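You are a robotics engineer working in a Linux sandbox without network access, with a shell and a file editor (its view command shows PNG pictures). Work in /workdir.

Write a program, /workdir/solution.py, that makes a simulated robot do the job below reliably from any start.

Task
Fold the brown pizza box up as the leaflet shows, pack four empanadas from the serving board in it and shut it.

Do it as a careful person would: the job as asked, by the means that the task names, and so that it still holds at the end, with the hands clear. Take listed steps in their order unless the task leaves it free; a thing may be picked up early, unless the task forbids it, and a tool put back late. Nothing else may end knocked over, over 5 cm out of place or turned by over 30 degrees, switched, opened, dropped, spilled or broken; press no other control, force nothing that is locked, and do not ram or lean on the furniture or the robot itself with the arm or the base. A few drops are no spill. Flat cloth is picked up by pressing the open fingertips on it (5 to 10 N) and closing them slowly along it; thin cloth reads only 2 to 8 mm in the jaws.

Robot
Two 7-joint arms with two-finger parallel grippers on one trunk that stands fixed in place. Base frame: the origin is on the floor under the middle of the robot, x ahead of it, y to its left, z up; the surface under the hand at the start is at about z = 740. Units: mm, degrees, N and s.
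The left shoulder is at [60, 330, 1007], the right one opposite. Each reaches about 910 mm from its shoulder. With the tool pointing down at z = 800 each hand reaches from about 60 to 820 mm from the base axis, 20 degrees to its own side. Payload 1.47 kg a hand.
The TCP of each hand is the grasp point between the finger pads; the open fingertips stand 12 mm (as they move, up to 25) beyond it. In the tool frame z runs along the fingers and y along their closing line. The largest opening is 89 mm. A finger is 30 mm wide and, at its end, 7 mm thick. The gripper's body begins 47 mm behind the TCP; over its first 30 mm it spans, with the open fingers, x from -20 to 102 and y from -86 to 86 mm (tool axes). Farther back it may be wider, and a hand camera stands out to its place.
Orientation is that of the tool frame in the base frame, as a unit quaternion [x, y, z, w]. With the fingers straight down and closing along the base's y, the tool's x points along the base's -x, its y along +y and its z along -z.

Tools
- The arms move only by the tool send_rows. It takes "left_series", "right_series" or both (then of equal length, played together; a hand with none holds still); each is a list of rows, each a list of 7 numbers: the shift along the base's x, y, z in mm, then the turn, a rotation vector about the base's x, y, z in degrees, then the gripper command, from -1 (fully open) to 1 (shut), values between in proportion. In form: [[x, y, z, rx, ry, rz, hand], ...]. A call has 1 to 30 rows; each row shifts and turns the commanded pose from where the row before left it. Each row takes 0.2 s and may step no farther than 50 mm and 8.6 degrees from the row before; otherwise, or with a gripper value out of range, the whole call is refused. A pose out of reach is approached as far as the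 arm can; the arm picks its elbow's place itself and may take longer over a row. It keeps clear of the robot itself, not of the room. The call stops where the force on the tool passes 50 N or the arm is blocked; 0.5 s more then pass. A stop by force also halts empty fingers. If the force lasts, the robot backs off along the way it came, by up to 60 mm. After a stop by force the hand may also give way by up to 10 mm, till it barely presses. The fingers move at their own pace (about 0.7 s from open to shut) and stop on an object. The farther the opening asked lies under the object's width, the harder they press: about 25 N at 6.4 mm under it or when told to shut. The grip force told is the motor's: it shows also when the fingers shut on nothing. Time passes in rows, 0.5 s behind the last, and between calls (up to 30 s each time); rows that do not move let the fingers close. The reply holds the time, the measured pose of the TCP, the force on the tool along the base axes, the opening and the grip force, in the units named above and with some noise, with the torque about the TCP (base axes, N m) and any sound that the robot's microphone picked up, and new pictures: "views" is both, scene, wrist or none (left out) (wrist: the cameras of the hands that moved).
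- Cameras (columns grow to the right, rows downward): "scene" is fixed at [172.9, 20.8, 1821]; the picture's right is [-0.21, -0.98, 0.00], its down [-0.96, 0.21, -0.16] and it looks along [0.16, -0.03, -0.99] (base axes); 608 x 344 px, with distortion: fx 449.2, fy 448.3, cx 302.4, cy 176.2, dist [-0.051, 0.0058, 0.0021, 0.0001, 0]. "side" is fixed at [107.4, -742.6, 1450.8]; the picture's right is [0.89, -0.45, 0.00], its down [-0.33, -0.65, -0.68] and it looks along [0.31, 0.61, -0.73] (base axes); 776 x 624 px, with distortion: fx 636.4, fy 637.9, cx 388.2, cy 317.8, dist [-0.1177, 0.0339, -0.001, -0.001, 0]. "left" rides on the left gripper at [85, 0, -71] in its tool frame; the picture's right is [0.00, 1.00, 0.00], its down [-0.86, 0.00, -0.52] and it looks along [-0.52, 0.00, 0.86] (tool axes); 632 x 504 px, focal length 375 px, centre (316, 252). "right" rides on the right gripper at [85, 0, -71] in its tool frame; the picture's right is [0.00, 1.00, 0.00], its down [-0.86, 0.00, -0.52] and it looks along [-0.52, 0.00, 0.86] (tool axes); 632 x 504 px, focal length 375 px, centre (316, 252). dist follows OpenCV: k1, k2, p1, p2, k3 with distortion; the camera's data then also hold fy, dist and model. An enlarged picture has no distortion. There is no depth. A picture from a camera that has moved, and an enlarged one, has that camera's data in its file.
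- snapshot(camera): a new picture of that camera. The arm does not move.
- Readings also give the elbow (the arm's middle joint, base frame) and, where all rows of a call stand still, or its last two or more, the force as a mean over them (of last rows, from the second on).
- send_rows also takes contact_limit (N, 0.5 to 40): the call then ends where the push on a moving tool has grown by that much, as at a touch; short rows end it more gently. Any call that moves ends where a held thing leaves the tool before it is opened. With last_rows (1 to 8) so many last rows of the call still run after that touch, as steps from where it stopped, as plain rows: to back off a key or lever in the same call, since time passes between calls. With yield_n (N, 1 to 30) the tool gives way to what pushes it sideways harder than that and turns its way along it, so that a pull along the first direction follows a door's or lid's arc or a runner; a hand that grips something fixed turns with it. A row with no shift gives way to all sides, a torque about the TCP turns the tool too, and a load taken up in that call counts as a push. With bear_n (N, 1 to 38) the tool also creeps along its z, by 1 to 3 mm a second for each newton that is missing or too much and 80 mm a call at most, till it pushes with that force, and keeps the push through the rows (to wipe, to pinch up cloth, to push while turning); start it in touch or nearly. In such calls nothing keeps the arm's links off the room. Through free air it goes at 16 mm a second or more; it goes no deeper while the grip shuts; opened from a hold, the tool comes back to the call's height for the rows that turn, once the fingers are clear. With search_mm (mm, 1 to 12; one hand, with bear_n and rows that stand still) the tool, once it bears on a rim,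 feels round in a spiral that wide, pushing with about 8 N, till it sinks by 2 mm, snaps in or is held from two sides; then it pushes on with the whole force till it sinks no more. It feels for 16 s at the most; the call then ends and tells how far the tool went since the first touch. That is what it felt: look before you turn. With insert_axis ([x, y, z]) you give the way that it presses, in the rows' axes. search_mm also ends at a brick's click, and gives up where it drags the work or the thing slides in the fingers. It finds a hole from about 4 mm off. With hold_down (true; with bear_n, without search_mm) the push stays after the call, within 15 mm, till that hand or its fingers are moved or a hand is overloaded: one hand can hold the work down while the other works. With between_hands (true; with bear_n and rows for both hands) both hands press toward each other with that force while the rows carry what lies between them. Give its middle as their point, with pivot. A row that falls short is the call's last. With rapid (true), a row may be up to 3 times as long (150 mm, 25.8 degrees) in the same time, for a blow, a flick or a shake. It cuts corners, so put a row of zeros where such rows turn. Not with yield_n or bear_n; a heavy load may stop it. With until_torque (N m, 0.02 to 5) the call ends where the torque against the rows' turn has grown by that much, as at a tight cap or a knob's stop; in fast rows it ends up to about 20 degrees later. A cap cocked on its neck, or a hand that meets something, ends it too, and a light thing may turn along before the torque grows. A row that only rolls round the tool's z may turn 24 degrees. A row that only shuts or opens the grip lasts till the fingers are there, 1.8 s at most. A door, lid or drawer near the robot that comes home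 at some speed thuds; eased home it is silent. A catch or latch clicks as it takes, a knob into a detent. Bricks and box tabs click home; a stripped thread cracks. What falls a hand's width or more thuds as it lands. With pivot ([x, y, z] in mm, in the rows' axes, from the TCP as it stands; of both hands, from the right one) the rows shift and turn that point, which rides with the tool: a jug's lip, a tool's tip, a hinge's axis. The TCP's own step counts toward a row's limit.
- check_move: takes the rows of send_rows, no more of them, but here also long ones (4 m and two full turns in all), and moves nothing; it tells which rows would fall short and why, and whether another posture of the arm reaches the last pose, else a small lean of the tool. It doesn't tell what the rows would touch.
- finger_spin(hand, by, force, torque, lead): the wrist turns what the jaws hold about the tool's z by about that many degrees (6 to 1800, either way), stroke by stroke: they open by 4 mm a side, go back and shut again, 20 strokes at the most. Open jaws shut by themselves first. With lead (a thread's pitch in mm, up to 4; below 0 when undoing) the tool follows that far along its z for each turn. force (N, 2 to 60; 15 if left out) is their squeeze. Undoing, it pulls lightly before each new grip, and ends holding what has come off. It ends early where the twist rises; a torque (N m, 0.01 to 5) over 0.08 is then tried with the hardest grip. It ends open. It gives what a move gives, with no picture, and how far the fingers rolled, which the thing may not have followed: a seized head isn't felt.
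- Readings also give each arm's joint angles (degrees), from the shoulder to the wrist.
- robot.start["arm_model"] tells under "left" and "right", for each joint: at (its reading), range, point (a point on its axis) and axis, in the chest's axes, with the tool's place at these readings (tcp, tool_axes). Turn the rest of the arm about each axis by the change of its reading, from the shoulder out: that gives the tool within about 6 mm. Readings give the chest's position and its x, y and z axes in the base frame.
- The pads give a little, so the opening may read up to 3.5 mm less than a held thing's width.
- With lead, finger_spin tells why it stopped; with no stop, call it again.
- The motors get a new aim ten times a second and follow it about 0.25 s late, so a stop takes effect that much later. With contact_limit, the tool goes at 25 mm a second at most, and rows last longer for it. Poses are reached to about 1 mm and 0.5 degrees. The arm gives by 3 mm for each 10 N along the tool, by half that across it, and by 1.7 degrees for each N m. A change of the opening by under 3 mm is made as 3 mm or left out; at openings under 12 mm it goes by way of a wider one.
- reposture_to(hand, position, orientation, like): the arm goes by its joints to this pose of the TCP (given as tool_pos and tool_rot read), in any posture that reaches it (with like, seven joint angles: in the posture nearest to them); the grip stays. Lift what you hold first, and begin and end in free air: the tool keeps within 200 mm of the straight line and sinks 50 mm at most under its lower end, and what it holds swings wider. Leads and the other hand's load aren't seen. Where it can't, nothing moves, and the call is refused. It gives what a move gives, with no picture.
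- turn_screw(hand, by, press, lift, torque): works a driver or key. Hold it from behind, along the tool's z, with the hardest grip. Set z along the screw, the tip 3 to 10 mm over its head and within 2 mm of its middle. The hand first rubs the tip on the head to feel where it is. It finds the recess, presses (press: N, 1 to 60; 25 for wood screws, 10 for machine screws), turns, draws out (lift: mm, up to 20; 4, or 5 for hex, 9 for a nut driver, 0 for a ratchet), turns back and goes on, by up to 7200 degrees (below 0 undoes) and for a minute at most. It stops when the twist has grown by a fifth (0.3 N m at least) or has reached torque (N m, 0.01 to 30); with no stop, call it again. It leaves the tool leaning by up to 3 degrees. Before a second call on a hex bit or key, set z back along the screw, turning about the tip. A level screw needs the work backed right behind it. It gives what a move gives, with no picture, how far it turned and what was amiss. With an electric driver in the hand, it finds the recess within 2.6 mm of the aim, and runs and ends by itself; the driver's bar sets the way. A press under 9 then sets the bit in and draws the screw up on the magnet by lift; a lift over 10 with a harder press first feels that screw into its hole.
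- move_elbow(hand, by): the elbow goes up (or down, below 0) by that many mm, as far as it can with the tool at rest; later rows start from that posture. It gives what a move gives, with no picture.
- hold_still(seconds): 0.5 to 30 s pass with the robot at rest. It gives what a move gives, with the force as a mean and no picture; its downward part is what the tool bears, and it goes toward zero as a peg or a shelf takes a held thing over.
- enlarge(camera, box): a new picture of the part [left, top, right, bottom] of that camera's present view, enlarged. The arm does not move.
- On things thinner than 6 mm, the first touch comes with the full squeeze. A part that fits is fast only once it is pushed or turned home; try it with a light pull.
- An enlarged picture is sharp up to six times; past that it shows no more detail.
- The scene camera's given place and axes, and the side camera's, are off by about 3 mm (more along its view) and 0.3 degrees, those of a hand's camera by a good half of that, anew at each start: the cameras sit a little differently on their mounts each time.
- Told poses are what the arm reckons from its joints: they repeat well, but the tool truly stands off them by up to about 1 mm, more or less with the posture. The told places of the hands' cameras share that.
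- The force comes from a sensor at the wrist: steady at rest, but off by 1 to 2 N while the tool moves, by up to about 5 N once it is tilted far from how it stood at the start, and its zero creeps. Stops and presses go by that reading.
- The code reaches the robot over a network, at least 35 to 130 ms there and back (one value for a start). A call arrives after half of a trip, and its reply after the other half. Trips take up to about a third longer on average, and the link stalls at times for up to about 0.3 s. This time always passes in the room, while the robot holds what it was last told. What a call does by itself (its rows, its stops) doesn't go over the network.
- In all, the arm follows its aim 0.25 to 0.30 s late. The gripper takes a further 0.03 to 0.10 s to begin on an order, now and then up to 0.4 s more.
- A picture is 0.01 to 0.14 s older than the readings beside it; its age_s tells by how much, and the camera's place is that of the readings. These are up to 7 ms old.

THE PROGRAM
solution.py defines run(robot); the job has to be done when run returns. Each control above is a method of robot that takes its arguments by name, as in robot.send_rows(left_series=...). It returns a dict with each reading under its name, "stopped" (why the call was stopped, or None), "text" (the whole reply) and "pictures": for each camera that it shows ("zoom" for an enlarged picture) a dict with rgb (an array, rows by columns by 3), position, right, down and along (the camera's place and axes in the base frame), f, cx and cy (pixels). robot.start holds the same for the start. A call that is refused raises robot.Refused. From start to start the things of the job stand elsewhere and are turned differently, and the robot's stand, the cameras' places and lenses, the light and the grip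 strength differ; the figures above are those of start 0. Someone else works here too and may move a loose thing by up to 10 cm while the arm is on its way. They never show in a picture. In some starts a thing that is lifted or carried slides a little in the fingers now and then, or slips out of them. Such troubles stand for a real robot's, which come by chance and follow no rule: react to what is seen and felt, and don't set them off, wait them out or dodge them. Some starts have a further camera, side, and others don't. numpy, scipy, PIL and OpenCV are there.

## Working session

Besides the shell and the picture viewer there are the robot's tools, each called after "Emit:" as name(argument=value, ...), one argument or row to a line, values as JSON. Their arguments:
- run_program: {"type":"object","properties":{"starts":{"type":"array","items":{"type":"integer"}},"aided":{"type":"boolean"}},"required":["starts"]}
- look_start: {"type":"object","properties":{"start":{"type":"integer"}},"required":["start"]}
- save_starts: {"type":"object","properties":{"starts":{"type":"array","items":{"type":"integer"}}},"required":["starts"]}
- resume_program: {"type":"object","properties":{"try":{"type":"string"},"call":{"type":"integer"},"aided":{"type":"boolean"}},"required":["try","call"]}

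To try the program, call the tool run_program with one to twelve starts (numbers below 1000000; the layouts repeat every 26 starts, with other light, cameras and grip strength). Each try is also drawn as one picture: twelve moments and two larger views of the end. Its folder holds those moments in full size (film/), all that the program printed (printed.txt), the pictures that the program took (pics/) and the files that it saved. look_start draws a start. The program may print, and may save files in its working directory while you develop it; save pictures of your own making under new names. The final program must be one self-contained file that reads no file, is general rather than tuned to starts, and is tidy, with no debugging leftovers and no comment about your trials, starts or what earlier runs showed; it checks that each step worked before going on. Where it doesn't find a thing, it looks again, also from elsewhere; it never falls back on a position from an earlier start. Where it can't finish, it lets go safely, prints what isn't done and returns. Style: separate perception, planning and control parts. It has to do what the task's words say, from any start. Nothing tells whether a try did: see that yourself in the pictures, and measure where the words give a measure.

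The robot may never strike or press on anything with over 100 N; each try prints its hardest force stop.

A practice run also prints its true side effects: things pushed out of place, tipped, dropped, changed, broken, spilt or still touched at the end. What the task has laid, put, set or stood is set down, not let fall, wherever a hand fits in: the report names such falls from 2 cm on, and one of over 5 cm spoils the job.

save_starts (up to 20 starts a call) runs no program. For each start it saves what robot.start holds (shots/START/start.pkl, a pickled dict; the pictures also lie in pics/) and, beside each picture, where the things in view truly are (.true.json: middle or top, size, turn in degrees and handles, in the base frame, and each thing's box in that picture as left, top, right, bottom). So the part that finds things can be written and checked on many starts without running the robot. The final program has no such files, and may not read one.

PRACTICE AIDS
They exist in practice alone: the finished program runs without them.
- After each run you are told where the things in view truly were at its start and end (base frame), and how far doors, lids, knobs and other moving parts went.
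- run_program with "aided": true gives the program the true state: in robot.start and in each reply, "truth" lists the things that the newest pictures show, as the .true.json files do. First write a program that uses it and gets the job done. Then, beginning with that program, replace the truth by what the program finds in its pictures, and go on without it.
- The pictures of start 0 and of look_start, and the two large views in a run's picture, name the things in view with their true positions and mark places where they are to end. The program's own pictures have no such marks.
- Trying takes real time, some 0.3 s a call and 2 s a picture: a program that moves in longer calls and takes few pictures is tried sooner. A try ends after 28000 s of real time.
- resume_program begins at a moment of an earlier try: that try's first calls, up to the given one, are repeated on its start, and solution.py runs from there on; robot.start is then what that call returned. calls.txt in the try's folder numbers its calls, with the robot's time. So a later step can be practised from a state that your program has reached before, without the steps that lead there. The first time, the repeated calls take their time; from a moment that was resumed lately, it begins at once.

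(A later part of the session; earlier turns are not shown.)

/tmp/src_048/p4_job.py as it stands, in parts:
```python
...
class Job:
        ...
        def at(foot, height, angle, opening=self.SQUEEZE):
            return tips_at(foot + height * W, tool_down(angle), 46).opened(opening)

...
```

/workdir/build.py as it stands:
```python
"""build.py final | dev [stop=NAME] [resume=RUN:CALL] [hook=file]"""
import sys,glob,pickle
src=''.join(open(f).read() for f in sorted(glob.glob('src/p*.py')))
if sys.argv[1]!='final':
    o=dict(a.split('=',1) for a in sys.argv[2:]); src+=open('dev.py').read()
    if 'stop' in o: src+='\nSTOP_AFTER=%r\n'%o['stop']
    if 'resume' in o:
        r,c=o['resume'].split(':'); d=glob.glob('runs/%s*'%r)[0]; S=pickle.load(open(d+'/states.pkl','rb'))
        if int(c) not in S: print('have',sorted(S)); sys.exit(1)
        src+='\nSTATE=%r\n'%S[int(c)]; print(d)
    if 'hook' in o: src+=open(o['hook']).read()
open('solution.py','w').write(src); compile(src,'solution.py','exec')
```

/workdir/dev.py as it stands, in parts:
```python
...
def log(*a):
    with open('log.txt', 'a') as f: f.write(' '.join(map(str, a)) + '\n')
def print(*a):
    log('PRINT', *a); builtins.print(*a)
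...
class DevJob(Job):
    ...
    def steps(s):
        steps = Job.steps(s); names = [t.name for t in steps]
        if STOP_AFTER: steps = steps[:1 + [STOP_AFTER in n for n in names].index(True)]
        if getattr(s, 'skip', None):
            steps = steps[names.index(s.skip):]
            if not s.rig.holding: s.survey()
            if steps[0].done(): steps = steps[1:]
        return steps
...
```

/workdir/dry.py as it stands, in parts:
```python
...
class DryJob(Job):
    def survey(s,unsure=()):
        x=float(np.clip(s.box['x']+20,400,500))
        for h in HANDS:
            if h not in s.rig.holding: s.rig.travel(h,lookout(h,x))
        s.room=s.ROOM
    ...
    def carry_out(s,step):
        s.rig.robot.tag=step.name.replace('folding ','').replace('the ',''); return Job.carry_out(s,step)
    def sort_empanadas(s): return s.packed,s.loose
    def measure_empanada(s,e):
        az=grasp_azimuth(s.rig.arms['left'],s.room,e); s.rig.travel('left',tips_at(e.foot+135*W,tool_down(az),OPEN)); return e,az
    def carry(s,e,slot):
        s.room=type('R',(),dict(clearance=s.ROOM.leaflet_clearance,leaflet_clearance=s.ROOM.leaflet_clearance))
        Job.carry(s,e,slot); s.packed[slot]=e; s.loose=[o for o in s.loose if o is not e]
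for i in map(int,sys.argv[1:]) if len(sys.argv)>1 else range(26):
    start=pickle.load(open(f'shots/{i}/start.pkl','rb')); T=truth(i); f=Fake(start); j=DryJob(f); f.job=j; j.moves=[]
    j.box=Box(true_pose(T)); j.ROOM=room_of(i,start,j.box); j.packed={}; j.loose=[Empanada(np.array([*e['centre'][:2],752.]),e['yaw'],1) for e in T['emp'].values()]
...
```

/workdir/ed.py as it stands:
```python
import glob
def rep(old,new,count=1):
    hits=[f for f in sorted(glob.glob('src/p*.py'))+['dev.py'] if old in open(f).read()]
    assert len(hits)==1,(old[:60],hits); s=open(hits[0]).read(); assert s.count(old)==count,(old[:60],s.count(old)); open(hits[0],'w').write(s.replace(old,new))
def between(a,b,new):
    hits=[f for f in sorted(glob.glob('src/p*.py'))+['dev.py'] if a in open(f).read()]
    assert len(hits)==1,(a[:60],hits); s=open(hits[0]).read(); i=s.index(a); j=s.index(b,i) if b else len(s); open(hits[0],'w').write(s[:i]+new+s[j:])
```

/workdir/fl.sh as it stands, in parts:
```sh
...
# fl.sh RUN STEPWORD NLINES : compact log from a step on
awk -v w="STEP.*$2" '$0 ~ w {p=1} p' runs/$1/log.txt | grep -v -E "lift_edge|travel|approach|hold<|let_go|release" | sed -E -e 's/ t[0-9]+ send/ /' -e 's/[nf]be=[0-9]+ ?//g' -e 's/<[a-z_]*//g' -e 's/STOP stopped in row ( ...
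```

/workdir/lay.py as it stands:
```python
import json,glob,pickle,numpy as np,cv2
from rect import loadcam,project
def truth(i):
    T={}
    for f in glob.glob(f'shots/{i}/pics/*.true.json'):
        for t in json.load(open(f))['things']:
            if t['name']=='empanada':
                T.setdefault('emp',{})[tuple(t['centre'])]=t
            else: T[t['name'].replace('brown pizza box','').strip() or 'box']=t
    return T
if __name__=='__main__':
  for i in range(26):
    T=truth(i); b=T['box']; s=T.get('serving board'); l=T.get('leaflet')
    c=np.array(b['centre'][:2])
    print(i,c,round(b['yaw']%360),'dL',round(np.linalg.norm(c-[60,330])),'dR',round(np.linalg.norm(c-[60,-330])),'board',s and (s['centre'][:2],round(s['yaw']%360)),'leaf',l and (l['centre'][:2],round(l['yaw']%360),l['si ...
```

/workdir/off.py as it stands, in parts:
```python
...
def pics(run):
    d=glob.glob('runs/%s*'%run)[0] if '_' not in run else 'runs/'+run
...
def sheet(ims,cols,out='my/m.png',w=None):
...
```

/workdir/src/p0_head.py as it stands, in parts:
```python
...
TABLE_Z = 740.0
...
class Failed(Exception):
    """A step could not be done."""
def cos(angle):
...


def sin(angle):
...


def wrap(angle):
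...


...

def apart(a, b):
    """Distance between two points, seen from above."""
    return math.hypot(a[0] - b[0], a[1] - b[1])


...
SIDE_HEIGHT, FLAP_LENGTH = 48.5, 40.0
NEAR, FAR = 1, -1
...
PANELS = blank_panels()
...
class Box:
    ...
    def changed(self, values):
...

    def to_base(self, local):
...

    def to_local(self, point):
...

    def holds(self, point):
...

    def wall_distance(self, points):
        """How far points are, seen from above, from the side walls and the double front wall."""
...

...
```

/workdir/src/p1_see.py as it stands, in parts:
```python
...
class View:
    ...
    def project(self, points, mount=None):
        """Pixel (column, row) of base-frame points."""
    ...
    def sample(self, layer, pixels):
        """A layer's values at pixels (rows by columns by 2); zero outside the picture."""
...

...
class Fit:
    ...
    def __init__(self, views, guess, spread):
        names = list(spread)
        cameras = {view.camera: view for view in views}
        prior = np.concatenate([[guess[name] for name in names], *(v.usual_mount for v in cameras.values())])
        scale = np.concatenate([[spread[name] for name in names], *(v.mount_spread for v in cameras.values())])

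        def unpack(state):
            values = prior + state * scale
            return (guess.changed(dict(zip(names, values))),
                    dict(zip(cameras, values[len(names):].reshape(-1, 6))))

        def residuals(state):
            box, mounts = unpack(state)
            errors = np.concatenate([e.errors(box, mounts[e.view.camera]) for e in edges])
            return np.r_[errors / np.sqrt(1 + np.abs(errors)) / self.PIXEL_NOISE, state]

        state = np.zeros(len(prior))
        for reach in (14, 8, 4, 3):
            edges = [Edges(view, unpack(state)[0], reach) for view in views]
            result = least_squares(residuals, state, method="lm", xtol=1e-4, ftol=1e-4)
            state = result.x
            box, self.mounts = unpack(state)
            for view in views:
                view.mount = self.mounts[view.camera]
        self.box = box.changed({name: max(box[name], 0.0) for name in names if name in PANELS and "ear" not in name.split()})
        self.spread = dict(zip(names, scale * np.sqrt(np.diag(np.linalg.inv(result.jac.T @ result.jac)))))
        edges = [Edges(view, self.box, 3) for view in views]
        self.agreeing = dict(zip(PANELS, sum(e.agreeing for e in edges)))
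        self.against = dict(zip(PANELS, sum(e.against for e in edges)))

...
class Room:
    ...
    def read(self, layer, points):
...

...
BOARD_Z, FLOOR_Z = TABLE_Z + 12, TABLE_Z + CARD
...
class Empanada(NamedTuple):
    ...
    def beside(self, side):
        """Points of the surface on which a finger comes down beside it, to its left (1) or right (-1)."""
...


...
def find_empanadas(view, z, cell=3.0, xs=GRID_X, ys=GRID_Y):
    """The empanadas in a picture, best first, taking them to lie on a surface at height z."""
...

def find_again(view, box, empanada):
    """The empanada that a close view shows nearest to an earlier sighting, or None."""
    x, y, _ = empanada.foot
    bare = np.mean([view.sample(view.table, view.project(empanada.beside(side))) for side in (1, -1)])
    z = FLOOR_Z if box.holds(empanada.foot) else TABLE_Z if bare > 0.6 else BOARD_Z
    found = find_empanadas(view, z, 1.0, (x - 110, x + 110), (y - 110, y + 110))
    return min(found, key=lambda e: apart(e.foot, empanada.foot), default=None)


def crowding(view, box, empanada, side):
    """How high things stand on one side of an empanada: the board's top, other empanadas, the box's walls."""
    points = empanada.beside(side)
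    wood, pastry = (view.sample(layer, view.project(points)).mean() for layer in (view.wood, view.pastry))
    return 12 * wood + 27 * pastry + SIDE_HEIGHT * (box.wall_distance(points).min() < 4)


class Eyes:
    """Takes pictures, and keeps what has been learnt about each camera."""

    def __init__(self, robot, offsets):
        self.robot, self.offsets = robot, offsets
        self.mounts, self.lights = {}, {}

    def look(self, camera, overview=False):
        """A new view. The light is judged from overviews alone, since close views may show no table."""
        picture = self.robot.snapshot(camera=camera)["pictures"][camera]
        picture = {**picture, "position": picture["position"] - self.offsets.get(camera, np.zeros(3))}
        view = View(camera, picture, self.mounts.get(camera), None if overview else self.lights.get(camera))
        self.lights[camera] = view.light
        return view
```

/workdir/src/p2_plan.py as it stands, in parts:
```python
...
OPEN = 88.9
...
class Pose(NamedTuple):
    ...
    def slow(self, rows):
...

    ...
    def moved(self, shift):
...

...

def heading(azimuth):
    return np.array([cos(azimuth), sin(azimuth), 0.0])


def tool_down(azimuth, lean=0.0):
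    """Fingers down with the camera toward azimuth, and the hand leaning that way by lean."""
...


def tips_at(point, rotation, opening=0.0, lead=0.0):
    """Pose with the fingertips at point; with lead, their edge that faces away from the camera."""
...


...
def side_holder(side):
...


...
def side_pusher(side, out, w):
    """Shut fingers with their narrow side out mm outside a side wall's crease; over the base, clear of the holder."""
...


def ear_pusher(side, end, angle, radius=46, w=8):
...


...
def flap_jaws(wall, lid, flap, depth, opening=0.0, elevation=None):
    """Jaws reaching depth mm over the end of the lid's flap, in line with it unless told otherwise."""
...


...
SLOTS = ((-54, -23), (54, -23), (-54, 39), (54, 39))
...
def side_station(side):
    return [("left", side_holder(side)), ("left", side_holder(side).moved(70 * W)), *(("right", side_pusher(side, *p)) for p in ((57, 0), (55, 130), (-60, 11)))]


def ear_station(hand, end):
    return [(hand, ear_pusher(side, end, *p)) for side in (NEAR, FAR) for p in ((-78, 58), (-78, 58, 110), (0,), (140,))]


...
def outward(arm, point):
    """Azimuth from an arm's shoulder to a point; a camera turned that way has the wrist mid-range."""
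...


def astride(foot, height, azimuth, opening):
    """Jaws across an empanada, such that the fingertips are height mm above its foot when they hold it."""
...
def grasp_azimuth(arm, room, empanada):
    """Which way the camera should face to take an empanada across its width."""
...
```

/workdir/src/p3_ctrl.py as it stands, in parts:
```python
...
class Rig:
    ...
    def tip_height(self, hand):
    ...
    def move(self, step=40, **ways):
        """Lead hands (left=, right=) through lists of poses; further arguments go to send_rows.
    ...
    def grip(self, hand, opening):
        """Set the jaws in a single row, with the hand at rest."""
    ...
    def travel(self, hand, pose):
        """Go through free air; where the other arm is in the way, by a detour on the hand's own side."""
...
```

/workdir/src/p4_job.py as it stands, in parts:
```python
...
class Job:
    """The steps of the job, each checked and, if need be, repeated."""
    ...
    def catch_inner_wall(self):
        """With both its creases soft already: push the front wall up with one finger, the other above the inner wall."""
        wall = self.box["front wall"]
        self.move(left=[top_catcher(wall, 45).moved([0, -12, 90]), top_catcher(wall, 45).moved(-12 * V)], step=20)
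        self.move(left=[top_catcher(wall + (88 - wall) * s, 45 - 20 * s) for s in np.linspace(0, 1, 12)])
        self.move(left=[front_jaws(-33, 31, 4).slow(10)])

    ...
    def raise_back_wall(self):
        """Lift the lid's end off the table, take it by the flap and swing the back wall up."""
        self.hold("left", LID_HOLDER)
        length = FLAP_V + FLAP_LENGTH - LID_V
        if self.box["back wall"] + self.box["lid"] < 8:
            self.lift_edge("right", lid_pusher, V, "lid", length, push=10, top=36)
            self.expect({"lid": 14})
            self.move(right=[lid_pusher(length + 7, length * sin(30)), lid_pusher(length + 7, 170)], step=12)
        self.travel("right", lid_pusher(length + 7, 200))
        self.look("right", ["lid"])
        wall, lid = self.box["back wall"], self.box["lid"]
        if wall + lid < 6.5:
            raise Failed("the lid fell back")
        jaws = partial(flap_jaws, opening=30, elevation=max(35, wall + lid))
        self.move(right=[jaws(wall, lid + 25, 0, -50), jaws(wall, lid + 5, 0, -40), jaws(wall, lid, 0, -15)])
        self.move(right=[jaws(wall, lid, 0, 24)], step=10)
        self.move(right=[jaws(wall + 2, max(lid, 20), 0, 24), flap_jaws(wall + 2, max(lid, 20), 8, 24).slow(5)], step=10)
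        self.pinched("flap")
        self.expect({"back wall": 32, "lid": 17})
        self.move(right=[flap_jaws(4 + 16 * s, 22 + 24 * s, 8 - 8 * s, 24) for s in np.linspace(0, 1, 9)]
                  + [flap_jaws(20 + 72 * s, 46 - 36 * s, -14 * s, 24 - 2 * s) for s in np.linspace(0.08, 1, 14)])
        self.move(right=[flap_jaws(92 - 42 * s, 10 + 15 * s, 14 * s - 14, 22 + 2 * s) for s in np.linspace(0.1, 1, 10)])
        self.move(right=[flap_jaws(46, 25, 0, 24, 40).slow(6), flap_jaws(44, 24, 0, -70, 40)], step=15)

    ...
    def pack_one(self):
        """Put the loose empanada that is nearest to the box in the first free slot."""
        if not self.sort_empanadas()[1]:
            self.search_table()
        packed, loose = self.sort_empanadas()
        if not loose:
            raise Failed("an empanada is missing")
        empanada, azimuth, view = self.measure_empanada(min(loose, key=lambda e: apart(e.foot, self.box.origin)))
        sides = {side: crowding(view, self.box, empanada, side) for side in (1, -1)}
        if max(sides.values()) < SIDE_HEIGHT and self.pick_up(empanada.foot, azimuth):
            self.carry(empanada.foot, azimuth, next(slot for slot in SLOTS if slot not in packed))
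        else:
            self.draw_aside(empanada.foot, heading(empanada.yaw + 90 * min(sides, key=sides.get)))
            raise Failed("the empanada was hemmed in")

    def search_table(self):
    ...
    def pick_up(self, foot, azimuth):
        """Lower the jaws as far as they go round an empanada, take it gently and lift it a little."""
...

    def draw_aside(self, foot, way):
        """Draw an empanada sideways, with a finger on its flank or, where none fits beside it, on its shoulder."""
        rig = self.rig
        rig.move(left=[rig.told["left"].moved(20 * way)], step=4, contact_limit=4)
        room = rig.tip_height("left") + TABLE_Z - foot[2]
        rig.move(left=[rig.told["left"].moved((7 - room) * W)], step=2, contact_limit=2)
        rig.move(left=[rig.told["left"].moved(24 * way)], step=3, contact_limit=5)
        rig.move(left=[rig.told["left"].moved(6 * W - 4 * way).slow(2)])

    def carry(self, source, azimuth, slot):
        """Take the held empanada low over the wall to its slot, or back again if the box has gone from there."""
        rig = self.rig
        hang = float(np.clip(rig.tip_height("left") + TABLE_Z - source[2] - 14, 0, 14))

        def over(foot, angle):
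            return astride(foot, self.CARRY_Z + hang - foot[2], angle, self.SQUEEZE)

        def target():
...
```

```bash
cd /workdir && cat > /tmp/e.py <<'EOF'
from ed import *
rep('''        self.box = box.changed({name: max(box[name], 0.0) for name in names if name in PANELS and "ear" not in name.split()})
''','''        one_way = [name for name in names if name in PANELS and not name.endswith(" ear")]
        self.box = box.changed({name: max(box[name], 0.0) for name in one_way})
''')
rep('''    return [("left", side_holder(side)), ("left", side_holder(side).moved(70 * W)), *(("right", side_pusher(side, *p)) for p in ((57, 0), (55, 130), (-60, 11)))]
''','''    return [("left", side_holder(side)), ("left", side_holder(side).moved(70 * W)),
            *(("right", side_pusher(side, *p)) for p in ((57, 0), (55, 130), (-60, 11)))]
''')
rep('''    return [(hand, ear_pusher(side, end, *p)) for side in (NEAR, FAR) for p in ((-78, 58), (-78, 58, 110), (0,), (140,))]
''','''    sweep = (-78, 58), (-78, 58, 110), (0,), (140,)
    return [(hand, ear_pusher(side, end, *p)) for side in (NEAR, FAR) for p in sweep]
''')
rep('''"""With both its creases soft already: push the front wall up with one finger, the other above the inner wall."""''',
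    '''"""With both creases soft already: push the front wall up with one finger, the other over the inner wall."""''')
rep('''        self.move(right=[jaws(wall + 2, max(lid, 20), 0, 24), flap_jaws(wall + 2, max(lid, 20), 8, 24).slow(5)], step=10)
''','''        wall, lid = wall + 2, max(lid, 20)
        self.move(right=[jaws(wall, lid, 0, 24), flap_jaws(wall, lid, 8, 24).slow(5)], step=10)
''')
rep('''            steps = steps[names.index(s.skip):]''','''            steps = steps[names.index(s.skip.replace('four empanadas', 'empanada 1')):]''')
s=open('dry.py').read()
i=s.index('    def measure_empanada(s,e):'); j=s.index('for i in map(int')
s=s[:i]+'''    def measure_empanada(s,e):
        s.room=type('R',(),dict(clearance=s.ROOM.leaflet_clearance,leaflet_clearance=s.ROOM.leaflet_clearance)); s.e=e
        az=grasp_azimuth(s.rig.arms['left'],s.room,e); s.rig.travel('left',tips_at(e.foot+135*W,tool_down(az),OPEN)); return e,az,None
    def carry(s,f,az,slot):
        Job.carry(s,f,az,slot); s.packed[slot]=s.e; s.loose=[o for o in s.loose if o is not s.e]
def crowding(*a): return 0
'''+s[j:]
open('dry.py','w').write(s)
EOF
PYTHONPATH=. python3 /tmp/e.py && python3 dry.py 20 25 3
cat > h_wall.py <<'EOF'

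def HOOK(job):
    rig = job.rig
    steps = job.steps()
    job.carry_out(steps[0])
    def plant(u, v, z, push_from, push_to):
        job.survey()
        e, az, view = job.measure_empanada(min(job.sort_empanadas()[1], key=lambda e: apart(e.foot, job.box.origin)))
        job.pick_up(e.foot, az)
        foot = job.box.to_base((u, v, z)); mid = outward(rig.arms['left'], foot); ang = mid + wrap(job.box['yaw'] + 180 - mid)
        rig.move(left=[astride(e.foot, 70, az, 42.7), astride(foot, 80, ang, 42.7), astride(foot, 20, ang, 42.7)], step=25)
        rig.move(left=[astride(foot, 4, ang, 42.7)], step=4, contact_limit=4)
        rig.grip('left', 52); rig.move(left=[astride(foot, 80, ang, 52)])
        P = lambda v, w: tips_at((u, v, z + w), tool_down(180))
        job.move(left=[P(push_from, 80).slow(4), P(push_from, 7)], step=20); job.move(left=[P(push_to, 7)], step=3); job.move(left=[P(push_from, 7), P(push_from, 130)], step=20)
        log('PLANTED'); job.survey()
    plant(30, -122, 0, -160, -137)
    job.carry_out(steps[1])
    plant(54, -20, 3, 16, -18)
    job.carry_out(steps[2])
    job.carry_out(steps[3])
    log([(np.round(job.box.to_local(e['centre'])), e['yaw']) for e in rig.robot.truth['emp']])
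EOF
python3 build.py dev resume=048_start20:375 hook=h_wall.py
```

```text
20 foot 657 t=781 330 far si>(380,-170,176) near s>(440,-170,184) back e>(390,-330,200) front>(390,-190,188) {'joint': (-4, 'back ears in'), 'arms': (122, 'shutting box')} 
25 foot 565 t=835 354 far si>(330,-240,180) near s>(420,-230,176) [near side -22] back e>(390,-330,200) front>(370,-230,184) front>(360,-230,176) lid>(360,-210,188) {'joint': (-6, 'back ears in'), 'reach': (-21, 'near side up'), 'arms': (122, 'shutting box')} 
3 foot 602 t=780 330 far si>(360,-160,176) near s>(420,-110,188) back e>(410,-290,200) front>(380,-200,188) {'joint': (1, 'slide back ears'), 'arms': (122, 'shutting box')} 
have [4, 23, 39, 66, 85, 121, 141, 162, 167, 186, 210, 258, 263, 291, 313, 335, 348, 354, 376, 387, 398, 409, 420]
```

```bash
cd /workdir; python3 build.py dev resume=048_start20:376 hook=h_wall.py
```

```text
runs/048_start20
```

Emit:
resume_program(
  try="048_start20",
  call=376,
  aided=true,
)

```text
start 20: the program ran to its end; ended at 1231 s after 331 calls; force stops 0; side effects: none; picture: runs/049_start20/film.png
truly, at the start (base frame, mm): brown pizza box middle [462.0, -224.0, 741.0], turned 174.0 degrees; empanada middle [623.0, 225.0, 766.0], turned 122.0 degrees; brown pizza box inside top [462.0, -226.0, 743.0], turned 174.0 degrees; empanada middle [424.0, 113.0, 766.0], turned 115.0 degrees; empanada middle [559.0, 182.0, 766.0], turned 113.0 degrees; empanada middle [489.0, 153.0, 766.0], turned 120.0 degrees; brown pizza box front wall middle [472.0, -119.0, 741.0], turned to -0.0 degrees (shut 90.0, open 0.0); brown pizza box right side middle [317.0, -209.0, 741.0], turned to 0.0 degrees (shut 90.0, open 0.0); brown pizza box wall top middle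 [475.0, -91.0, 741.0], turned to -0.0 degrees (shut 90.0, open 0.0); brown pizza box right front ear middle [328.0, -103.0, 741.0], turned to -0.0 degrees (shut 90.0, open 0.0); brown pizza box back wall middle [451.0, -329.0, 741.0], turned to -0.0 degrees (shut 90.0, open 0.0); serving board middle [525.0, 169.0, 746.0], turned 118.0 degrees; brown pizza box inner wall middle [478.0, -65.0, 741.0], turned to -0.0 degrees (shut 90.0, open 0.0); brown pizza box right back ear middle [307.0, -314.0, 741.0], turned to 0.0 degrees (shut 90.0, open 0.0); brown pizza box left side middle [607.0, -238.0, 741.0], turned to 0.0 degrees (shut 90.0, open 0.0); brown pizza box left front ear middle [617.0, -131.0, 741.0], turned to -0.0 degrees (shut 90.0, open 0.0)
truly, at the end (base frame, mm): brown pizza box middle [359.0, -221.0, 741.0], turned 180.0 degrees; empanada middle [413.0, -198.0, 757.0], turned 179.0 degrees; brown pizza box inside top [359.0, -223.0, 743.0], turned 180.0 degrees; empanada middle [332.0, -116.0, 754.0], turned -171.0 degrees; empanada middle [559.0, 183.0, 766.0], turned 112.0 degrees; empanada middle [623.0, 225.0, 766.0], turned 121.0 degrees; brown pizza box wall top middle [359.0, -143.0, 790.0], turned to 82.2 degrees (shut 90.0, open 0.0); brown pizza box front wall middle [359.0, -140.0, 766.0], turned to 89.4 degrees (shut 90.0, open 0.0); brown pizza box inner wall middle [359.0, -147.0, 767.0], turned to 96.9 degrees (shut 90.0, open 0.0); brown pizza box right side middle [237.0, -221.0, 766.0], turned to 88.8 degrees (shut 90.0, open 0.0); brown pizza box left side middle [481.0, -222.0, 766.0], turned to 88.8 degrees (shut 90.0, open 0.0); brown pizza box right back ear middle [264.0, -303.0, 766.0], turned to 83.0 degrees (shut 90.0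, open 0.0); brown pizza box left back ear middle [454.0, -303.0, 766.0], turned to 83.4 degrees (shut 90.0, open 0.0); brown pizza box back wall middle [359.0, -325.0, 751.0], turned to 23.2 degrees (shut 90.0, open 0.0); brown pizza box lid flap middle [359.0, -472.0, 871.0], turned to 49.7 degrees (shut 90.0, open 0.0); brown pizza box right lid wing middle [242.0, -400.0, 823.0], turned to 90.9 degrees (shut 90.0, open 0.0)
truly, parts that move: brown pizza box front wall turns from 90 (shut) to 0 (open) degrees: -0 at the start, -0 to 90.7 on the way, 89.4 at the end; brown pizza box right side turns from 90 (shut) to 0 (open) degrees: 0 at the start, 0 to 161.3 on the way, 88.8 at the end; brown pizza box wall top turns from 90 (shut) to 0 (open) degrees: -0 at the start, -1.6 to 97.8 on the way, 82.2 at the end; brown pizza box right front ear turns from 90 (shut) to 0 (open) degrees: -0 at the start, -78.8 to 169.1 on the way, 89.6 at the end; brown pizza box back wall turns from 90 (shut) to 0 (open) degrees: -0 at the start, -0 to 85.4 on the way, 23.2 at the end; brown pizza box inner wall turns from 90 (shut) to 0 (open) degrees: -0 at the start, -1.2 to 108.6 on the way, 96.9 at the end; brown pizza box right back ear turns from 90 (shut) to 0 (open) degrees: 0 at the start, -78.8 to 162.3 on the way, 83 at the end; brown pizza box left side turns from 90 (shut) to 0 (open) degrees: 0 at the start, 0 to 160.6 on the way, 88.8 at the end
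Trouble with packing empanada 1: the empanada was hemmed in
Trouble with packing empanada 2: the empanada was hemmed in
Trouble with packing empanada 2: the empanada was hemmed in
Trouble with packing empanada 2: the empanada was hemmed in
Trouble with packing empanada 2: the empanada was hemmed in
Trouble with packing empanada 2: the empanada was hemmed in
Trouble with packing empanada 3: the empanada was hemmed in
Trouble with packing empanada 3: the empanada was hemmed in
Trouble with packing empanada 3: the empanada was hemmed in
Trouble with packing empanada 3: the empanada was hemmed in
Trouble with packing empanada 3: the empanada was hemmed in
Trouble with packing empanada 4: the empanada was hemmed in
Trouble with packing empanada 4: the empanada was hemmed in
Trouble with packing empanada 4: the empanada was hemmed in
Trouble with packing empanada 4: the empanada was hemmed in
Trouble with packing empanada 4: the empanada was hemmed in
```

```bash
cd /workdir; grep -v "travel<survey" runs/049_start20/log.txt | sed -E -e 's/ t[0-9]+ send/ /' -e 's/ns=.*TRUE/T/' -e 's/nbe=.*TRUE/T/' -e 's/\|\|.*//' -e 's/STOP stopped in row ([0-9]+).*as was a.*/TOUCH\1/' -e 's/<[a-z_A-Z]*//g' | cut -c1-120 | head -120
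```

```text
  380 survey box(396.2 -180.3 186.1) T(395.0 -180.0 186.0) 
STEP packing empanada 1 call 381 wall 8
382 t700 repo reposture |l [-49 -196 147] F[-1 0 -0] o88.7 
384 *2 measure_empanada |l [-46 -201 61] F[-0 0 -0] o62.5 bw=27 
386 *2 pick_up |l [-45 -201 37] F[-0 0 -0] o62.5 
387 *12 pick_up |l [-45 -201 12] F[-0 0 -0] o62.5 TOUCH12
388 *1 pick_up |l [-45 -201 16] F[-1 -0 -1] o62.5 
389 t708 hold load |l [-45 -201 16] F[-1 0 -1] o62.5 z-0.90 
390 *1 grip |l [-45 -201 13] F[-1 0 -0] o45.2 
391 *1 grip |l [-45 -201 13] F[-1 0 -1] o42.5 
392 *2 pick_up |l [-45 -201 23] F[-1 -0 -0] o42.5 
393 t713 hold load |l [-45 -201 23] F[-1 0 -1] o42.5 z-0.90 
394 *6 pick_up |l [-46 -201 16] F[-1 -0 -0] o61.9 
395 *5 draw_aside |l [-34 -184 16] F[-1 0 -1] o61.9 
396 *5 draw_aside |l [-34 -184 12] F[-1 -0 0] o62.5 TOUCH4
397 *9 draw_aside |l [-20 -165 12] F[-1 -1 -0] o62.5 
398 *2 draw_aside |l [-22 -168 18] F[-1 0 -1] o61.9 
PRINT Trouble with packing empanada 1: the empanada was hemmed in
399 *11 let_go |l [-23 -169 162] F[-1 -0 -1] o76.3 flap=50 
  404 survey box(396.1 -180.3 186.1) T(395.0 -180.0 186.0) 
406 t737 repo reposture |l [-28 -165 146] F[-1 -0 -1] o88.7 
408 *2 measure_empanada |l [-28 -171 61] F[-1 -0 -1] o62.5 bw=27 
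410 *2 pick_up |l [-28 -171 38] F[-1 0 -0] o62.5 
411 *12 pick_up |l [-28 -171 8] F[-1 0 -1] o62.5 
412 t744 hold load |l [-28 -171 8] F[-1 -0 -1] o62.5 z-0.70 
413 *1 grip |l [-28 -171 5] F[-1 -0 -1] o45.5 g1.1 
414 *1 grip |l [-28 -170 5] F[-1 0 -0] o44.5 g3.9 
415 *2 pick_up |l [-28 -171 14] F[-1 -0 -2] o44.5 g4.3 
416 *9 carry |l [-54 -23 67] F[-1 -0 -1] o44.5 g3.5 nbe=83 
  417 look box(395.8 -180.4 186.1) T(395.0 -180.0 186.0) 
419 *3 set_down |l [-53 -24 39] F[-1 0 -1] o44.5 g3.4 
420 *9 set_down |l [-54 -24 8] F[-1 -0 -1] o44.5 g4.0 
421 *1 grip |l [-54 -24 9] F[-1 -0 -1] o54.0 
422 *6 set_down |l [-54 -24 135] F[-1 -0 -1] o54.0 fw=89 
  427 survey box(396.3 -180.5 186.1) T(395.0 -180.0 186.0) 
  432 survey box(396.4 -180.4 186.1) T(395.0 -180.0 186.0) 
434 t770 repo reposture |l [-129 -324 146] F[-1 -0 -1] o88.7 
436 *2 measure_empanada |l [-127 -323 74] F[-1 -0 -1] o61.9 
438 *2 pick_up |l [-127 -323 50] F[-1 -0 -1] o61.9 
439 *12 pick_up |l [-127 -323 19] F[-1 -0 -1] o61.9 
440 t777 hold load |l [-127 -323 19] F[-1 -0 -1] o61.9 z-0.70 
441 *1 grip |l [-127 -323 17] F[-1 -0 -0] o45.5 g1.5 
442 *1 grip |l [-127 -323 17] F[-1 -0 -0] o44.5 g4.6 
443 *2 pick_up |l [-126 -324 26] F[-1 -0 -2] o44.5 g3.7 
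444 *17 plant |l [29 -121 21] F[-1 -0 -1] o44.5 g3.9 nbe=83 fbe=84 bw=27 
445 *4 plant |l [30 -121 8] F[-1 -0 -1] o44.5 g4.3 TOUCH4
446 *1 grip |l [30 -121 9] F[-1 -0 -1] o52.0 
447 *2 plant |l [31 -123 81] F[-0 0 -1] o52.0 
448 *8 plant |l [30 -160 7] F[-1 -0 -1] o0.0 
449 *8 plant |l [30 -137 7] F[-1 -0 -0] o0.0 fbe=84 
450 *9 plant |l [30 -160 130] F[-1 -0 -1] o0.0 
PLANTED
  455 survey box(397.3 -184.4 186.8) T(396.0 -184.0 187.0) 
STEP packing empanada 2 call 456 wall 280
457 t805 repo reposture |l [26 -112 147] F[-1 0 -1] o88.7 
459 *2 measure_empanada |l [23 -104 73] F[-1 -0 -0] o61.6 
461 *5 draw_aside |l [23 -124 73] F[-1 -0 -1] o61.6 
462 *27 draw_aside |l [23 -124 43] F[-1 -0 -0] o61.6 TOUCH17
463 *8 draw_aside |l [24 -148 44] F[-1 0 -1] o61.6 
464 *2 draw_aside |l [24 -144 49] F[-1 -0 -1] o61.6 
PRINT Trouble with packing empanada 2: the empanada was hemmed in
465 *11 let_go |l [24 -145 193] F[-1 -0 -1] o75.6 
  470 survey box(397.3 -184.5 186.8) T(396.0 -184.0 187.0) 
472 t831 repo reposture |l [27 -112 147] F[-0 -0 -1] o88.7 
474 *2 measure_empanada |l [23 -104 72] F[-1 0 -1] o61.9 
476 *6 draw_aside |l [23 -124 72] F[-1 0 -1] o61.9 
477 *27 draw_aside |l [23 -124 44] F[-1 -0 -0] o61.9 bw=26 TOUCH16
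478 *9 draw_aside |l [22 -148 43] F[-1 0 -1] o61.9 
479 *2 draw_aside |l [23 -143 49] F[-1 -0 -1] o61.9 
PRINT Trouble with packing empanada 2: the empanada was hemmed in
480 *11 let_go |l [22 -144 194] F[-1 -0 -0] o76.0 
  485 survey box(397.4 -184.8 186.8) T(396.0 -184.0 187.0) 
487 t857 repo reposture |l [27 -112 147] F[-1 -0 -1] o88.7 
489 *2 measure_empanada |l [22 -104 73] F[-1 0 -0] o62.5 
491 *6 draw_aside |l [22 -124 73] F[-1 -0 -1] o62.5 
492 *28 draw_aside |l [22 -124 44] F[-1 -0 -0] o62.5 TOUCH17
493 *9 draw_aside |l [21 -149 43] F[-1 -0 -1] o62.5 
494 *2 draw_aside |l [22 -145 50] F[-1 -0 -1] o62.5 
PRINT Trouble with packing empanada 2: the empanada was hemmed in
495 *11 let_go |l [22 -145 194] F[-1 -0 -1] o76.3 
  500 survey box(397.5 -184.8 186.8) T(396.0 -184.0 187.0) 
502 t883 repo reposture |l [26 -112 146] F[-1 -0 -1] o88.4 
504 *2 measure_empanada |l [24 -106 73] F[-1 -0 -0] o62.5 
506 *6 draw_aside |l [23 -126 73] F[-1 0 -1] o62.5 
507 *28 draw_aside |l [23 -126 43] F[-1 -0 -0] o62.5 TOUCH18
508 *8 draw_aside |l [24 -150 43] F[-1 -0 -1] o62.5 
509 *2 draw_aside |l [24 -146 49] F[-1 0 -1] o62.5 
PRINT Trouble with packing empanada 2: the empanada was hemmed in
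510 *11 let_go |l [24 -146 193] F[-1 0 -1] o76.3 flap=50 
  515 survey box(397.4 -184.8 186.8) T(396.0 -185.0 187.0) 
517 t909 repo reposture |l [26 -113 147] F[-1 -0 -1] o88.7 
519 *2 measure_empanada |l [23 -105 73] F[-1 0 -1] o61.9 
521 *5 draw_aside |l [22 -126 73] F[-1 0 -1] o61.9 
522 *27 draw_aside |l [23 -125 43] F[-1 -0 0] o61.9 TOUCH17
523 *8 draw_aside |l [22 -150 43] F[-1 0 -0] o61.9 
524 *2 draw_aside |l [23 -145 49] F[-1 0 -0] o61.9 
PRINT Trouble with packing empanada 2: the empanada was hemmed in
525 *11 let_go |l [23 -146 193] F[-1 -0 -1] o76.0 
  530 survey box(397.6 -184.9 186.8) T(396.0 -185.0 187.0) 
532 t931 repo reposture |l [26 -112 147] F[-1 -0 -1] o88.7 
534 *2 measure_empanada |l [24 -106 73] F[-1 0 -0] o62.5 
536 *2 pick_up |l [24 -106 49] F[-1 0 0] o62.5 
537 *12 pick_up |l [24 -106 18] F[-1 1 -0] o62.5 
538 t938 hold load |l [24 -106 19] F[-1 0 -1] o62.5 z-0.90 
539 *1 grip |l [24 -106 17] F[-1 1 2] o50.0 g11.0 
540 *1 grip |l [24 -105 17] F[-1 1 2] o47.5 g11.2 bw=24 
541 *2 pick_up |l [24 -107 25] F[-1 0 -3] o47.5 g10.5 bw=23 
542 *10 plant |l [54 -21 22] F[-1 0 -3] o47.5 g10.9 
543 *4 plant |l [54 -20 18] F[-1 1 -1] o47.5 g10.5 TOUCH3
544 *1 grip |l [54 -20 19] F[-1 -0 -1] o52.0 
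545 *2 plant |l [55 -20 84] F[-1 0 -0] o51.7 
546 *8 plant |l [54 15 10] F[-1 0 -1] o0.0 
547 *12 plant |l [54 -19 9] F[-1 1 -1] o0.0 fbe=83 
548 *9 plant |l [54 15 134] F[-1 0 -1] o0.0 
PLANTED
  553 survey box(369.0 -231.7 183.0) T(367.0 -231.0 183.0) 
STEP packing empanada 3 call 554 wall 726
  SLIDE to 360.0 -220.0 180.0
555 *1 travel |l [-70 -406 421] F[-1 0 -1] o29.5 
556 t978 repo reposture |l [31 -110 216] F[-1 -0 -1] o29.5 
```

```bash
cd /workdir && grep -v "reposture" runs/049_start20/log.txt | sed -E -e 's/ t[0-9]+ send/ /' -e 's/ns=.*TRUE/T/' -e 's/nbe=.*TRUE/T/' -e 's/\|\|.*//' -e 's/STOP stopped in row ([0-9]+).*as was a.*/TOUCH\1/' -e 's/<[a-z_A-Z]*//g' | cut -c1-120 | awk '/STEP packing empanada 3/{p=1} p' | head -24; python3 - <<'EOF'
from off import *
d,F=pics('049_start20'); L=[f for f in F if 'left' in f]; print(len(L))
calls=[l.split() for l in open(d+'/calls.txt')]; snaps=[int(c[0]) for c in calls if c[-1]=='snapshot']; at=dict(zip(snaps[len(snaps)-len(F):],F))
ims=[cv2.resize(np.array(Image.open(at[k]).convert('RGB')),(632,504)) for k in (385,437,458,460) if k in at]
sheet(ims,4,w=400)
EOF
```

```text
STEP packing empanada 3 call 554 wall 726
  SLIDE to 360.0 -220.0 180.0
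555 *1 travel |l [-70 -406 421] F[-1 0 -1] o29.5 
  557 look box(368.2 -231.6 182.8) T(367.0 -231.0 183.0) 
559 *4 approach |l [15 -78 94] F[-1 0 -1] o29.5 
560 *14 approach |l [16 -77 29] F[-1 0 -1] o29.5 
561 *15 slide |l [19 -89 24] F[-1 1 -1] o9.5 
562 *9 slide |l [16 -78 154] F[-1 -0 -1] o29.5 
563 *1 travel |l [16 -77 167] F[-1 -0 -1] o88.7 
  567 survey box(360.4 -221.7 179.9) T(359.0 -221.0 180.0) 
571 *2 measure_empanada |l [23 -103 74] F[-1 0 -1] o61.6 
573 *5 draw_aside |l [27 -123 73] F[-1 0 -1] o61.6 
574 *28 draw_aside |l [26 -123 49] F[-1 -0 -0] o61.6 TOUCH15
575 *8 draw_aside |l [30 -147 48] F[-1 0 -1] o61.6 
576 *2 draw_aside |l [30 -142 54] F[-1 0 -1] o61.6 
PRINT Trouble with packing empanada 3: the empanada was hemmed in
577 *11 let_go |l [30 -143 198] F[-0 -0 -1] o76.0 
578 *1 travel |l [30 -143 203] F[-0 -0 -1] o88.7 
  582 survey box(360.3 -221.7 180.0) T(359.0 -221.0 180.0) 
586 *2 measure_empanada |l [24 -103 73] F[-1 0 -1] o61.6 
588 *5 draw_aside |l [27 -122 73] F[-1 0 -1] o61.6 
589 *28 draw_aside |l [27 -123 49] F[-1 -0 0] o61.6 TOUCH14
590 *8 draw_aside |l [31 -147 49] F[-1 0 -1] o61.6 
591 *2 draw_aside |l [30 -143 55] F[-1 0 -1] o61.6 
59
```

View /workdir/my/m.png

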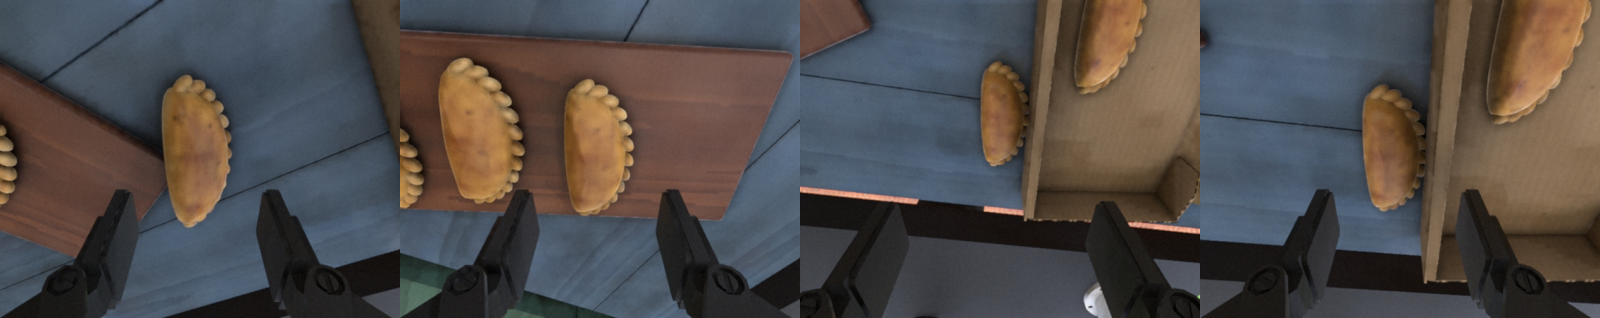

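```bash
cd /workdir && cat > /tmp/e.py <<'EOF'
from ed import *
between('''def find_again(view''','''class Eyes:''','''def find_again(view, box, empanada):
    """The empanada that a close view shows nearest to an earlier sighting, or None."""
    x, y, _ = empanada.foot
    pixels = view.project(np.concatenate([empanada.beside(side) for side in (1, -1)]))
    table, wood = (view.sample(layer, pixels).mean() for layer in (view.table, view.wood))
    z = FLOOR_Z if box.holds(empanada.foot) else TABLE_Z if table > wood + 0.2 else BOARD_Z
    found = find_empanadas(view, z, 1.0, (x - 110, x + 110), (y - 110, y + 110))
    return min(found, key=lambda e: apart(e.foot, empanada.foot), default=None)


def walled_in(box, empanada, sides=(1, -1)):
    """Whether a wall of the box leaves no room for a finger beside an empanada."""
    return any(box.wall_distance(empanada.beside(side)).min() < 10 for side in sides)


def open_side(view, box, empanada):
    """The direction across an empanada in which the board's top, other empanadas and walls are least in the way."""
    def crowding(side):
        pixels = view.project(empanada.beside(side))
        wood, pastry = (view.sample(layer, pixels).mean() for layer in (view.wood, view.pastry))
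        return wood + 2 * pastry + 4 * walled_in(box, empanada, [side])

    return heading(empanada.yaw + 90 * min((1, -1), key=crowding))


''')
rep('''def heading(azimuth):
    return np.array([cos(azimuth), sin(azimuth), 0.0])


''','')
rep('''def apart(a, b):''','''def heading(azimuth):
    return np.array([cos(azimuth), sin(azimuth), 0.0])


def apart(a, b):''')
rep('''        sides = {side: crowding(view, self.box, empanada, side) for side in (1, -1)}
        if max(sides.values()) < SIDE_HEIGHT and self.pick_up(empanada.foot, azimuth):
            self.carry(empanada.foot, azimuth, next(slot for slot in SLOTS if slot not in packed))
        else:
            self.draw_aside(empanada.foot, heading(empanada.yaw + 90 * min(sides, key=sides.get)))
            raise Failed("the empanada was hemmed in")
''','''        if walled_in(self.box, empanada) or not self.pick_up(empanada.foot, azimuth):
            self.draw_aside(empanada.foot, open_side(view, self.box, empanada))
            raise Failed("the empanada was hemmed in")
        self.carry(empanada.foot, azimuth, next(slot for slot in SLOTS if slot not in packed))
''')
between('''    def draw_aside(self''','''    def carry(self''','''    def draw_aside(self, foot, way):
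        """Draw an empanada sideways, with a finger on its flank or, where none fits beside it, on its top."""
        rig = self.rig

        def height():
            return rig.tip_height("left") + TABLE_Z - foot[2]

        rig.move(left=[rig.told["left"].moved(28 * way)], step=4, contact_limit=4)
        rig.move(left=[rig.told["left"].moved((7 - height()) * W)], step=2, contact_limit=2)
        if height() > 18:
            rig.move(left=[rig.told["left"].moved(-2 * W).slow(2)])
        rig.move(left=[rig.told["left"].moved((30 if height() > 18 else 16) * way)], step=3, contact_limit=6)
        rig.move(left=[rig.told["left"].moved(8 * W - 3 * way).slow(2)])

''')
s=open('dry.py').read().replace("def crowding(*a): return 0\n","");open('dry.py','w').write(s)
EOF
PYTHONPATH=. python3 /tmp/e.py && cat > h_wall.py <<'EOF'

def HOOK(job):
    rig = job.rig
    steps = job.steps()
    job.TRIES = 3
    job.carry_out(steps[0])
    def where(): log('EMP', [(np.round(job.box.to_local(e['centre'])), e['yaw']) for e in rig.robot.truth['emp']])
    def plant(u, v, z, push_from, push_to):
        job.survey()
        e, az, view = job.measure_empanada(min([e for e in job.sort_empanadas()[1] if job.box.to_local(e.foot)[1] < -220], key=lambda e: apart(e.foot, job.box.origin)))
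        job.pick_up(e.foot, az)
        foot = job.box.to_base((u, v, z)); mid = outward(rig.arms['left'], foot); ang = mid + wrap(job.box['yaw'] + 180 - mid)
        rig.move(left=[astride(e.foot, 70, az, 42.7), astride(foot, 80, ang, 42.7), astride(foot, 20, ang, 42.7)], step=25)
        rig.move(left=[astride(foot, 4, ang, 42.7)], step=4, contact_limit=4)
        rig.grip('left', 52); rig.move(left=[astride(foot, 80, ang, 52)])
        P = lambda v, w: tips_at((u, v, z + w), tool_down(180))
        job.move(left=[P(push_from, 80).slow(4), P(push_from, 7)], step=20); job.move(left=[P(push_to, 7)], step=3); job.move(left=[P(push_from, 7), P(push_from, 130)], step=20)
        log('PLANTED'); job.survey(); where()
    plant(54, -20, 3, 18, -18)
    job.carry_out(steps[1]); where()
    plant(30, -135, 0, -175, -137)
    job.carry_out(steps[2]); where()
EOF
python3 build.py dev resume=048_start20:376 hook=h_wall.py
```

```text
runs/048_start20
```

Emit:
resume_program(
  try="048_start20",
  call=376,
  aided=true,
)

```text
start 20: the program ran to its end; ended at 957 s after 179 calls; force stops 0; side effects: none; picture: runs/050_start20/film.png
truly, at the start (base frame, mm): brown pizza box middle [462.0, -224.0, 741.0], turned 174.0 degrees; empanada middle [623.0, 225.0, 766.0], turned 122.0 degrees; brown pizza box inside top [462.0, -226.0, 743.0], turned 174.0 degrees; empanada middle [424.0, 113.0, 766.0], turned 115.0 degrees; empanada middle [559.0, 182.0, 766.0], turned 113.0 degrees; empanada middle [489.0, 153.0, 766.0], turned 120.0 degrees; brown pizza box front wall middle [472.0, -119.0, 741.0], turned to -0.0 degrees (shut 90.0, open 0.0); brown pizza box right side middle [317.0, -209.0, 741.0], turned to 0.0 degrees (shut 90.0,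 open 0.0); brown pizza box wall top middle [475.0, -91.0, 741.0], turned to -0.0 degrees (shut 90.0, open 0.0); brown pizza box right front ear middle [328.0, -103.0, 741.0], turned to -0.0 degrees (shut 90.0, open 0.0); brown pizza box back wall middle [451.0, -329.0, 741.0], turned to -0.0 degrees (shut 90.0, open 0.0); serving board middle [525.0, 169.0, 746.0], turned 118.0 degrees; brown pizza box inner wall middle [478.0, -65.0, 741.0], turned to -0.0 degrees (shut 90.0, open 0.0); brown pizza box right back ear middle [307.0, -314.0, 741.0], turned to 0.0 degrees (shut 90.0, open 0.0); brown pizza box left side middle [607.0, -238.0, 741.0], turned to 0.0 degrees (shut 90.0, open 0.0); brown pizza box left front ear middle [617.0, -131.0, 741.0], turned to -0.0 degrees (shut 90.0, open 0.0)
truly, at the end (base frame, mm): brown pizza box middle [395.0, -183.0, 741.0], turned -174.0 degrees; empanada middle [447.0, -153.0, 757.0], turned -173.0 degrees; brown pizza box inside top [395.0, -185.0, 743.0], turned -174.0 degrees; empanada middle [337.0, -157.0, 757.0], turned -173.0 degrees; empanada middle [454.0, -216.0, 757.0], turned -173.0 degrees; empanada middle [623.0, 225.0, 766.0], turned 121.0 degrees; brown pizza box lid flap middle [422.0, -424.0, 880.0], turned to 49.8 degrees (shut 90.0, open 0.0); brown pizza box lid middle [416.0, -365.0, 812.0], turned to 13.4 degrees (shut 90.0, open 0.0); brown pizza box left lid wing middle [531.0, -343.0, 828.0], turned to 89.4 degrees (shut 90.0, open 0.0); brown pizza box right lid wing middle [299.0, -369.0, 828.0], turned to 91.0 degrees (shut 90.0, open 0.0); brown pizza box left back ear middle [499.0, -253.0, 766.0], turned to 83.6 degrees (shut 90.0, open 0.0); brown pizza box back wall middle [407.0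, -286.0, 752.0], turned to 26.3 degrees (shut 90.0, open 0.0); brown pizza box right back ear middle [310.0, -274.0, 766.0], turned to 83.3 degrees (shut 90.0, open 0.0)
truly, parts that move: brown pizza box front wall turns from 90 (shut) to 0 (open) degrees: -0 at the start, -0 to 89.5 on the way, 89.5 at the end; brown pizza box right side turns from 90 (shut) to 0 (open) degrees: 0 at the start, 0 to 88.8 on the way, 88.8 at the end; brown pizza box wall top turns from 90 (shut) to 0 (open) degrees: -0 at the start, -0 to 80.9 on the way, 80.9 at the end; brown pizza box right front ear turns from 90 (shut) to 0 (open) degrees: -0 at the start, -0 to -0 on the way, -0 at the end; brown pizza box back wall turns from 90 (shut) to 0 (open) degrees: -0 at the start, -0 to 26.9 on the way, 26.3 at the end; brown pizza box inner wall turns from 90 (shut) to 0 (open) degrees: -0 at the start, -0 to 98.1 on the way, 98.1 at the end; brown pizza box right back ear turns from 90 (shut) to 0 (open) degrees: 0 at the start, 0 to 83.4 on the way, 83.3 at the end; brown pizza box left side turns from 90 (shut) to 0 (open) degrees: 0 at the start, 0 to 88.8 on the way, 88.8 at the end
Trouble with packing empanada 1: the empanada was hemmed in
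Trouble with packing empanada 2: the empanada was hemmed in
Trouble with packing empanada 2: the empanada was hemmed in
Trouble with packing empanada 3: the empanada was hemmed in
```

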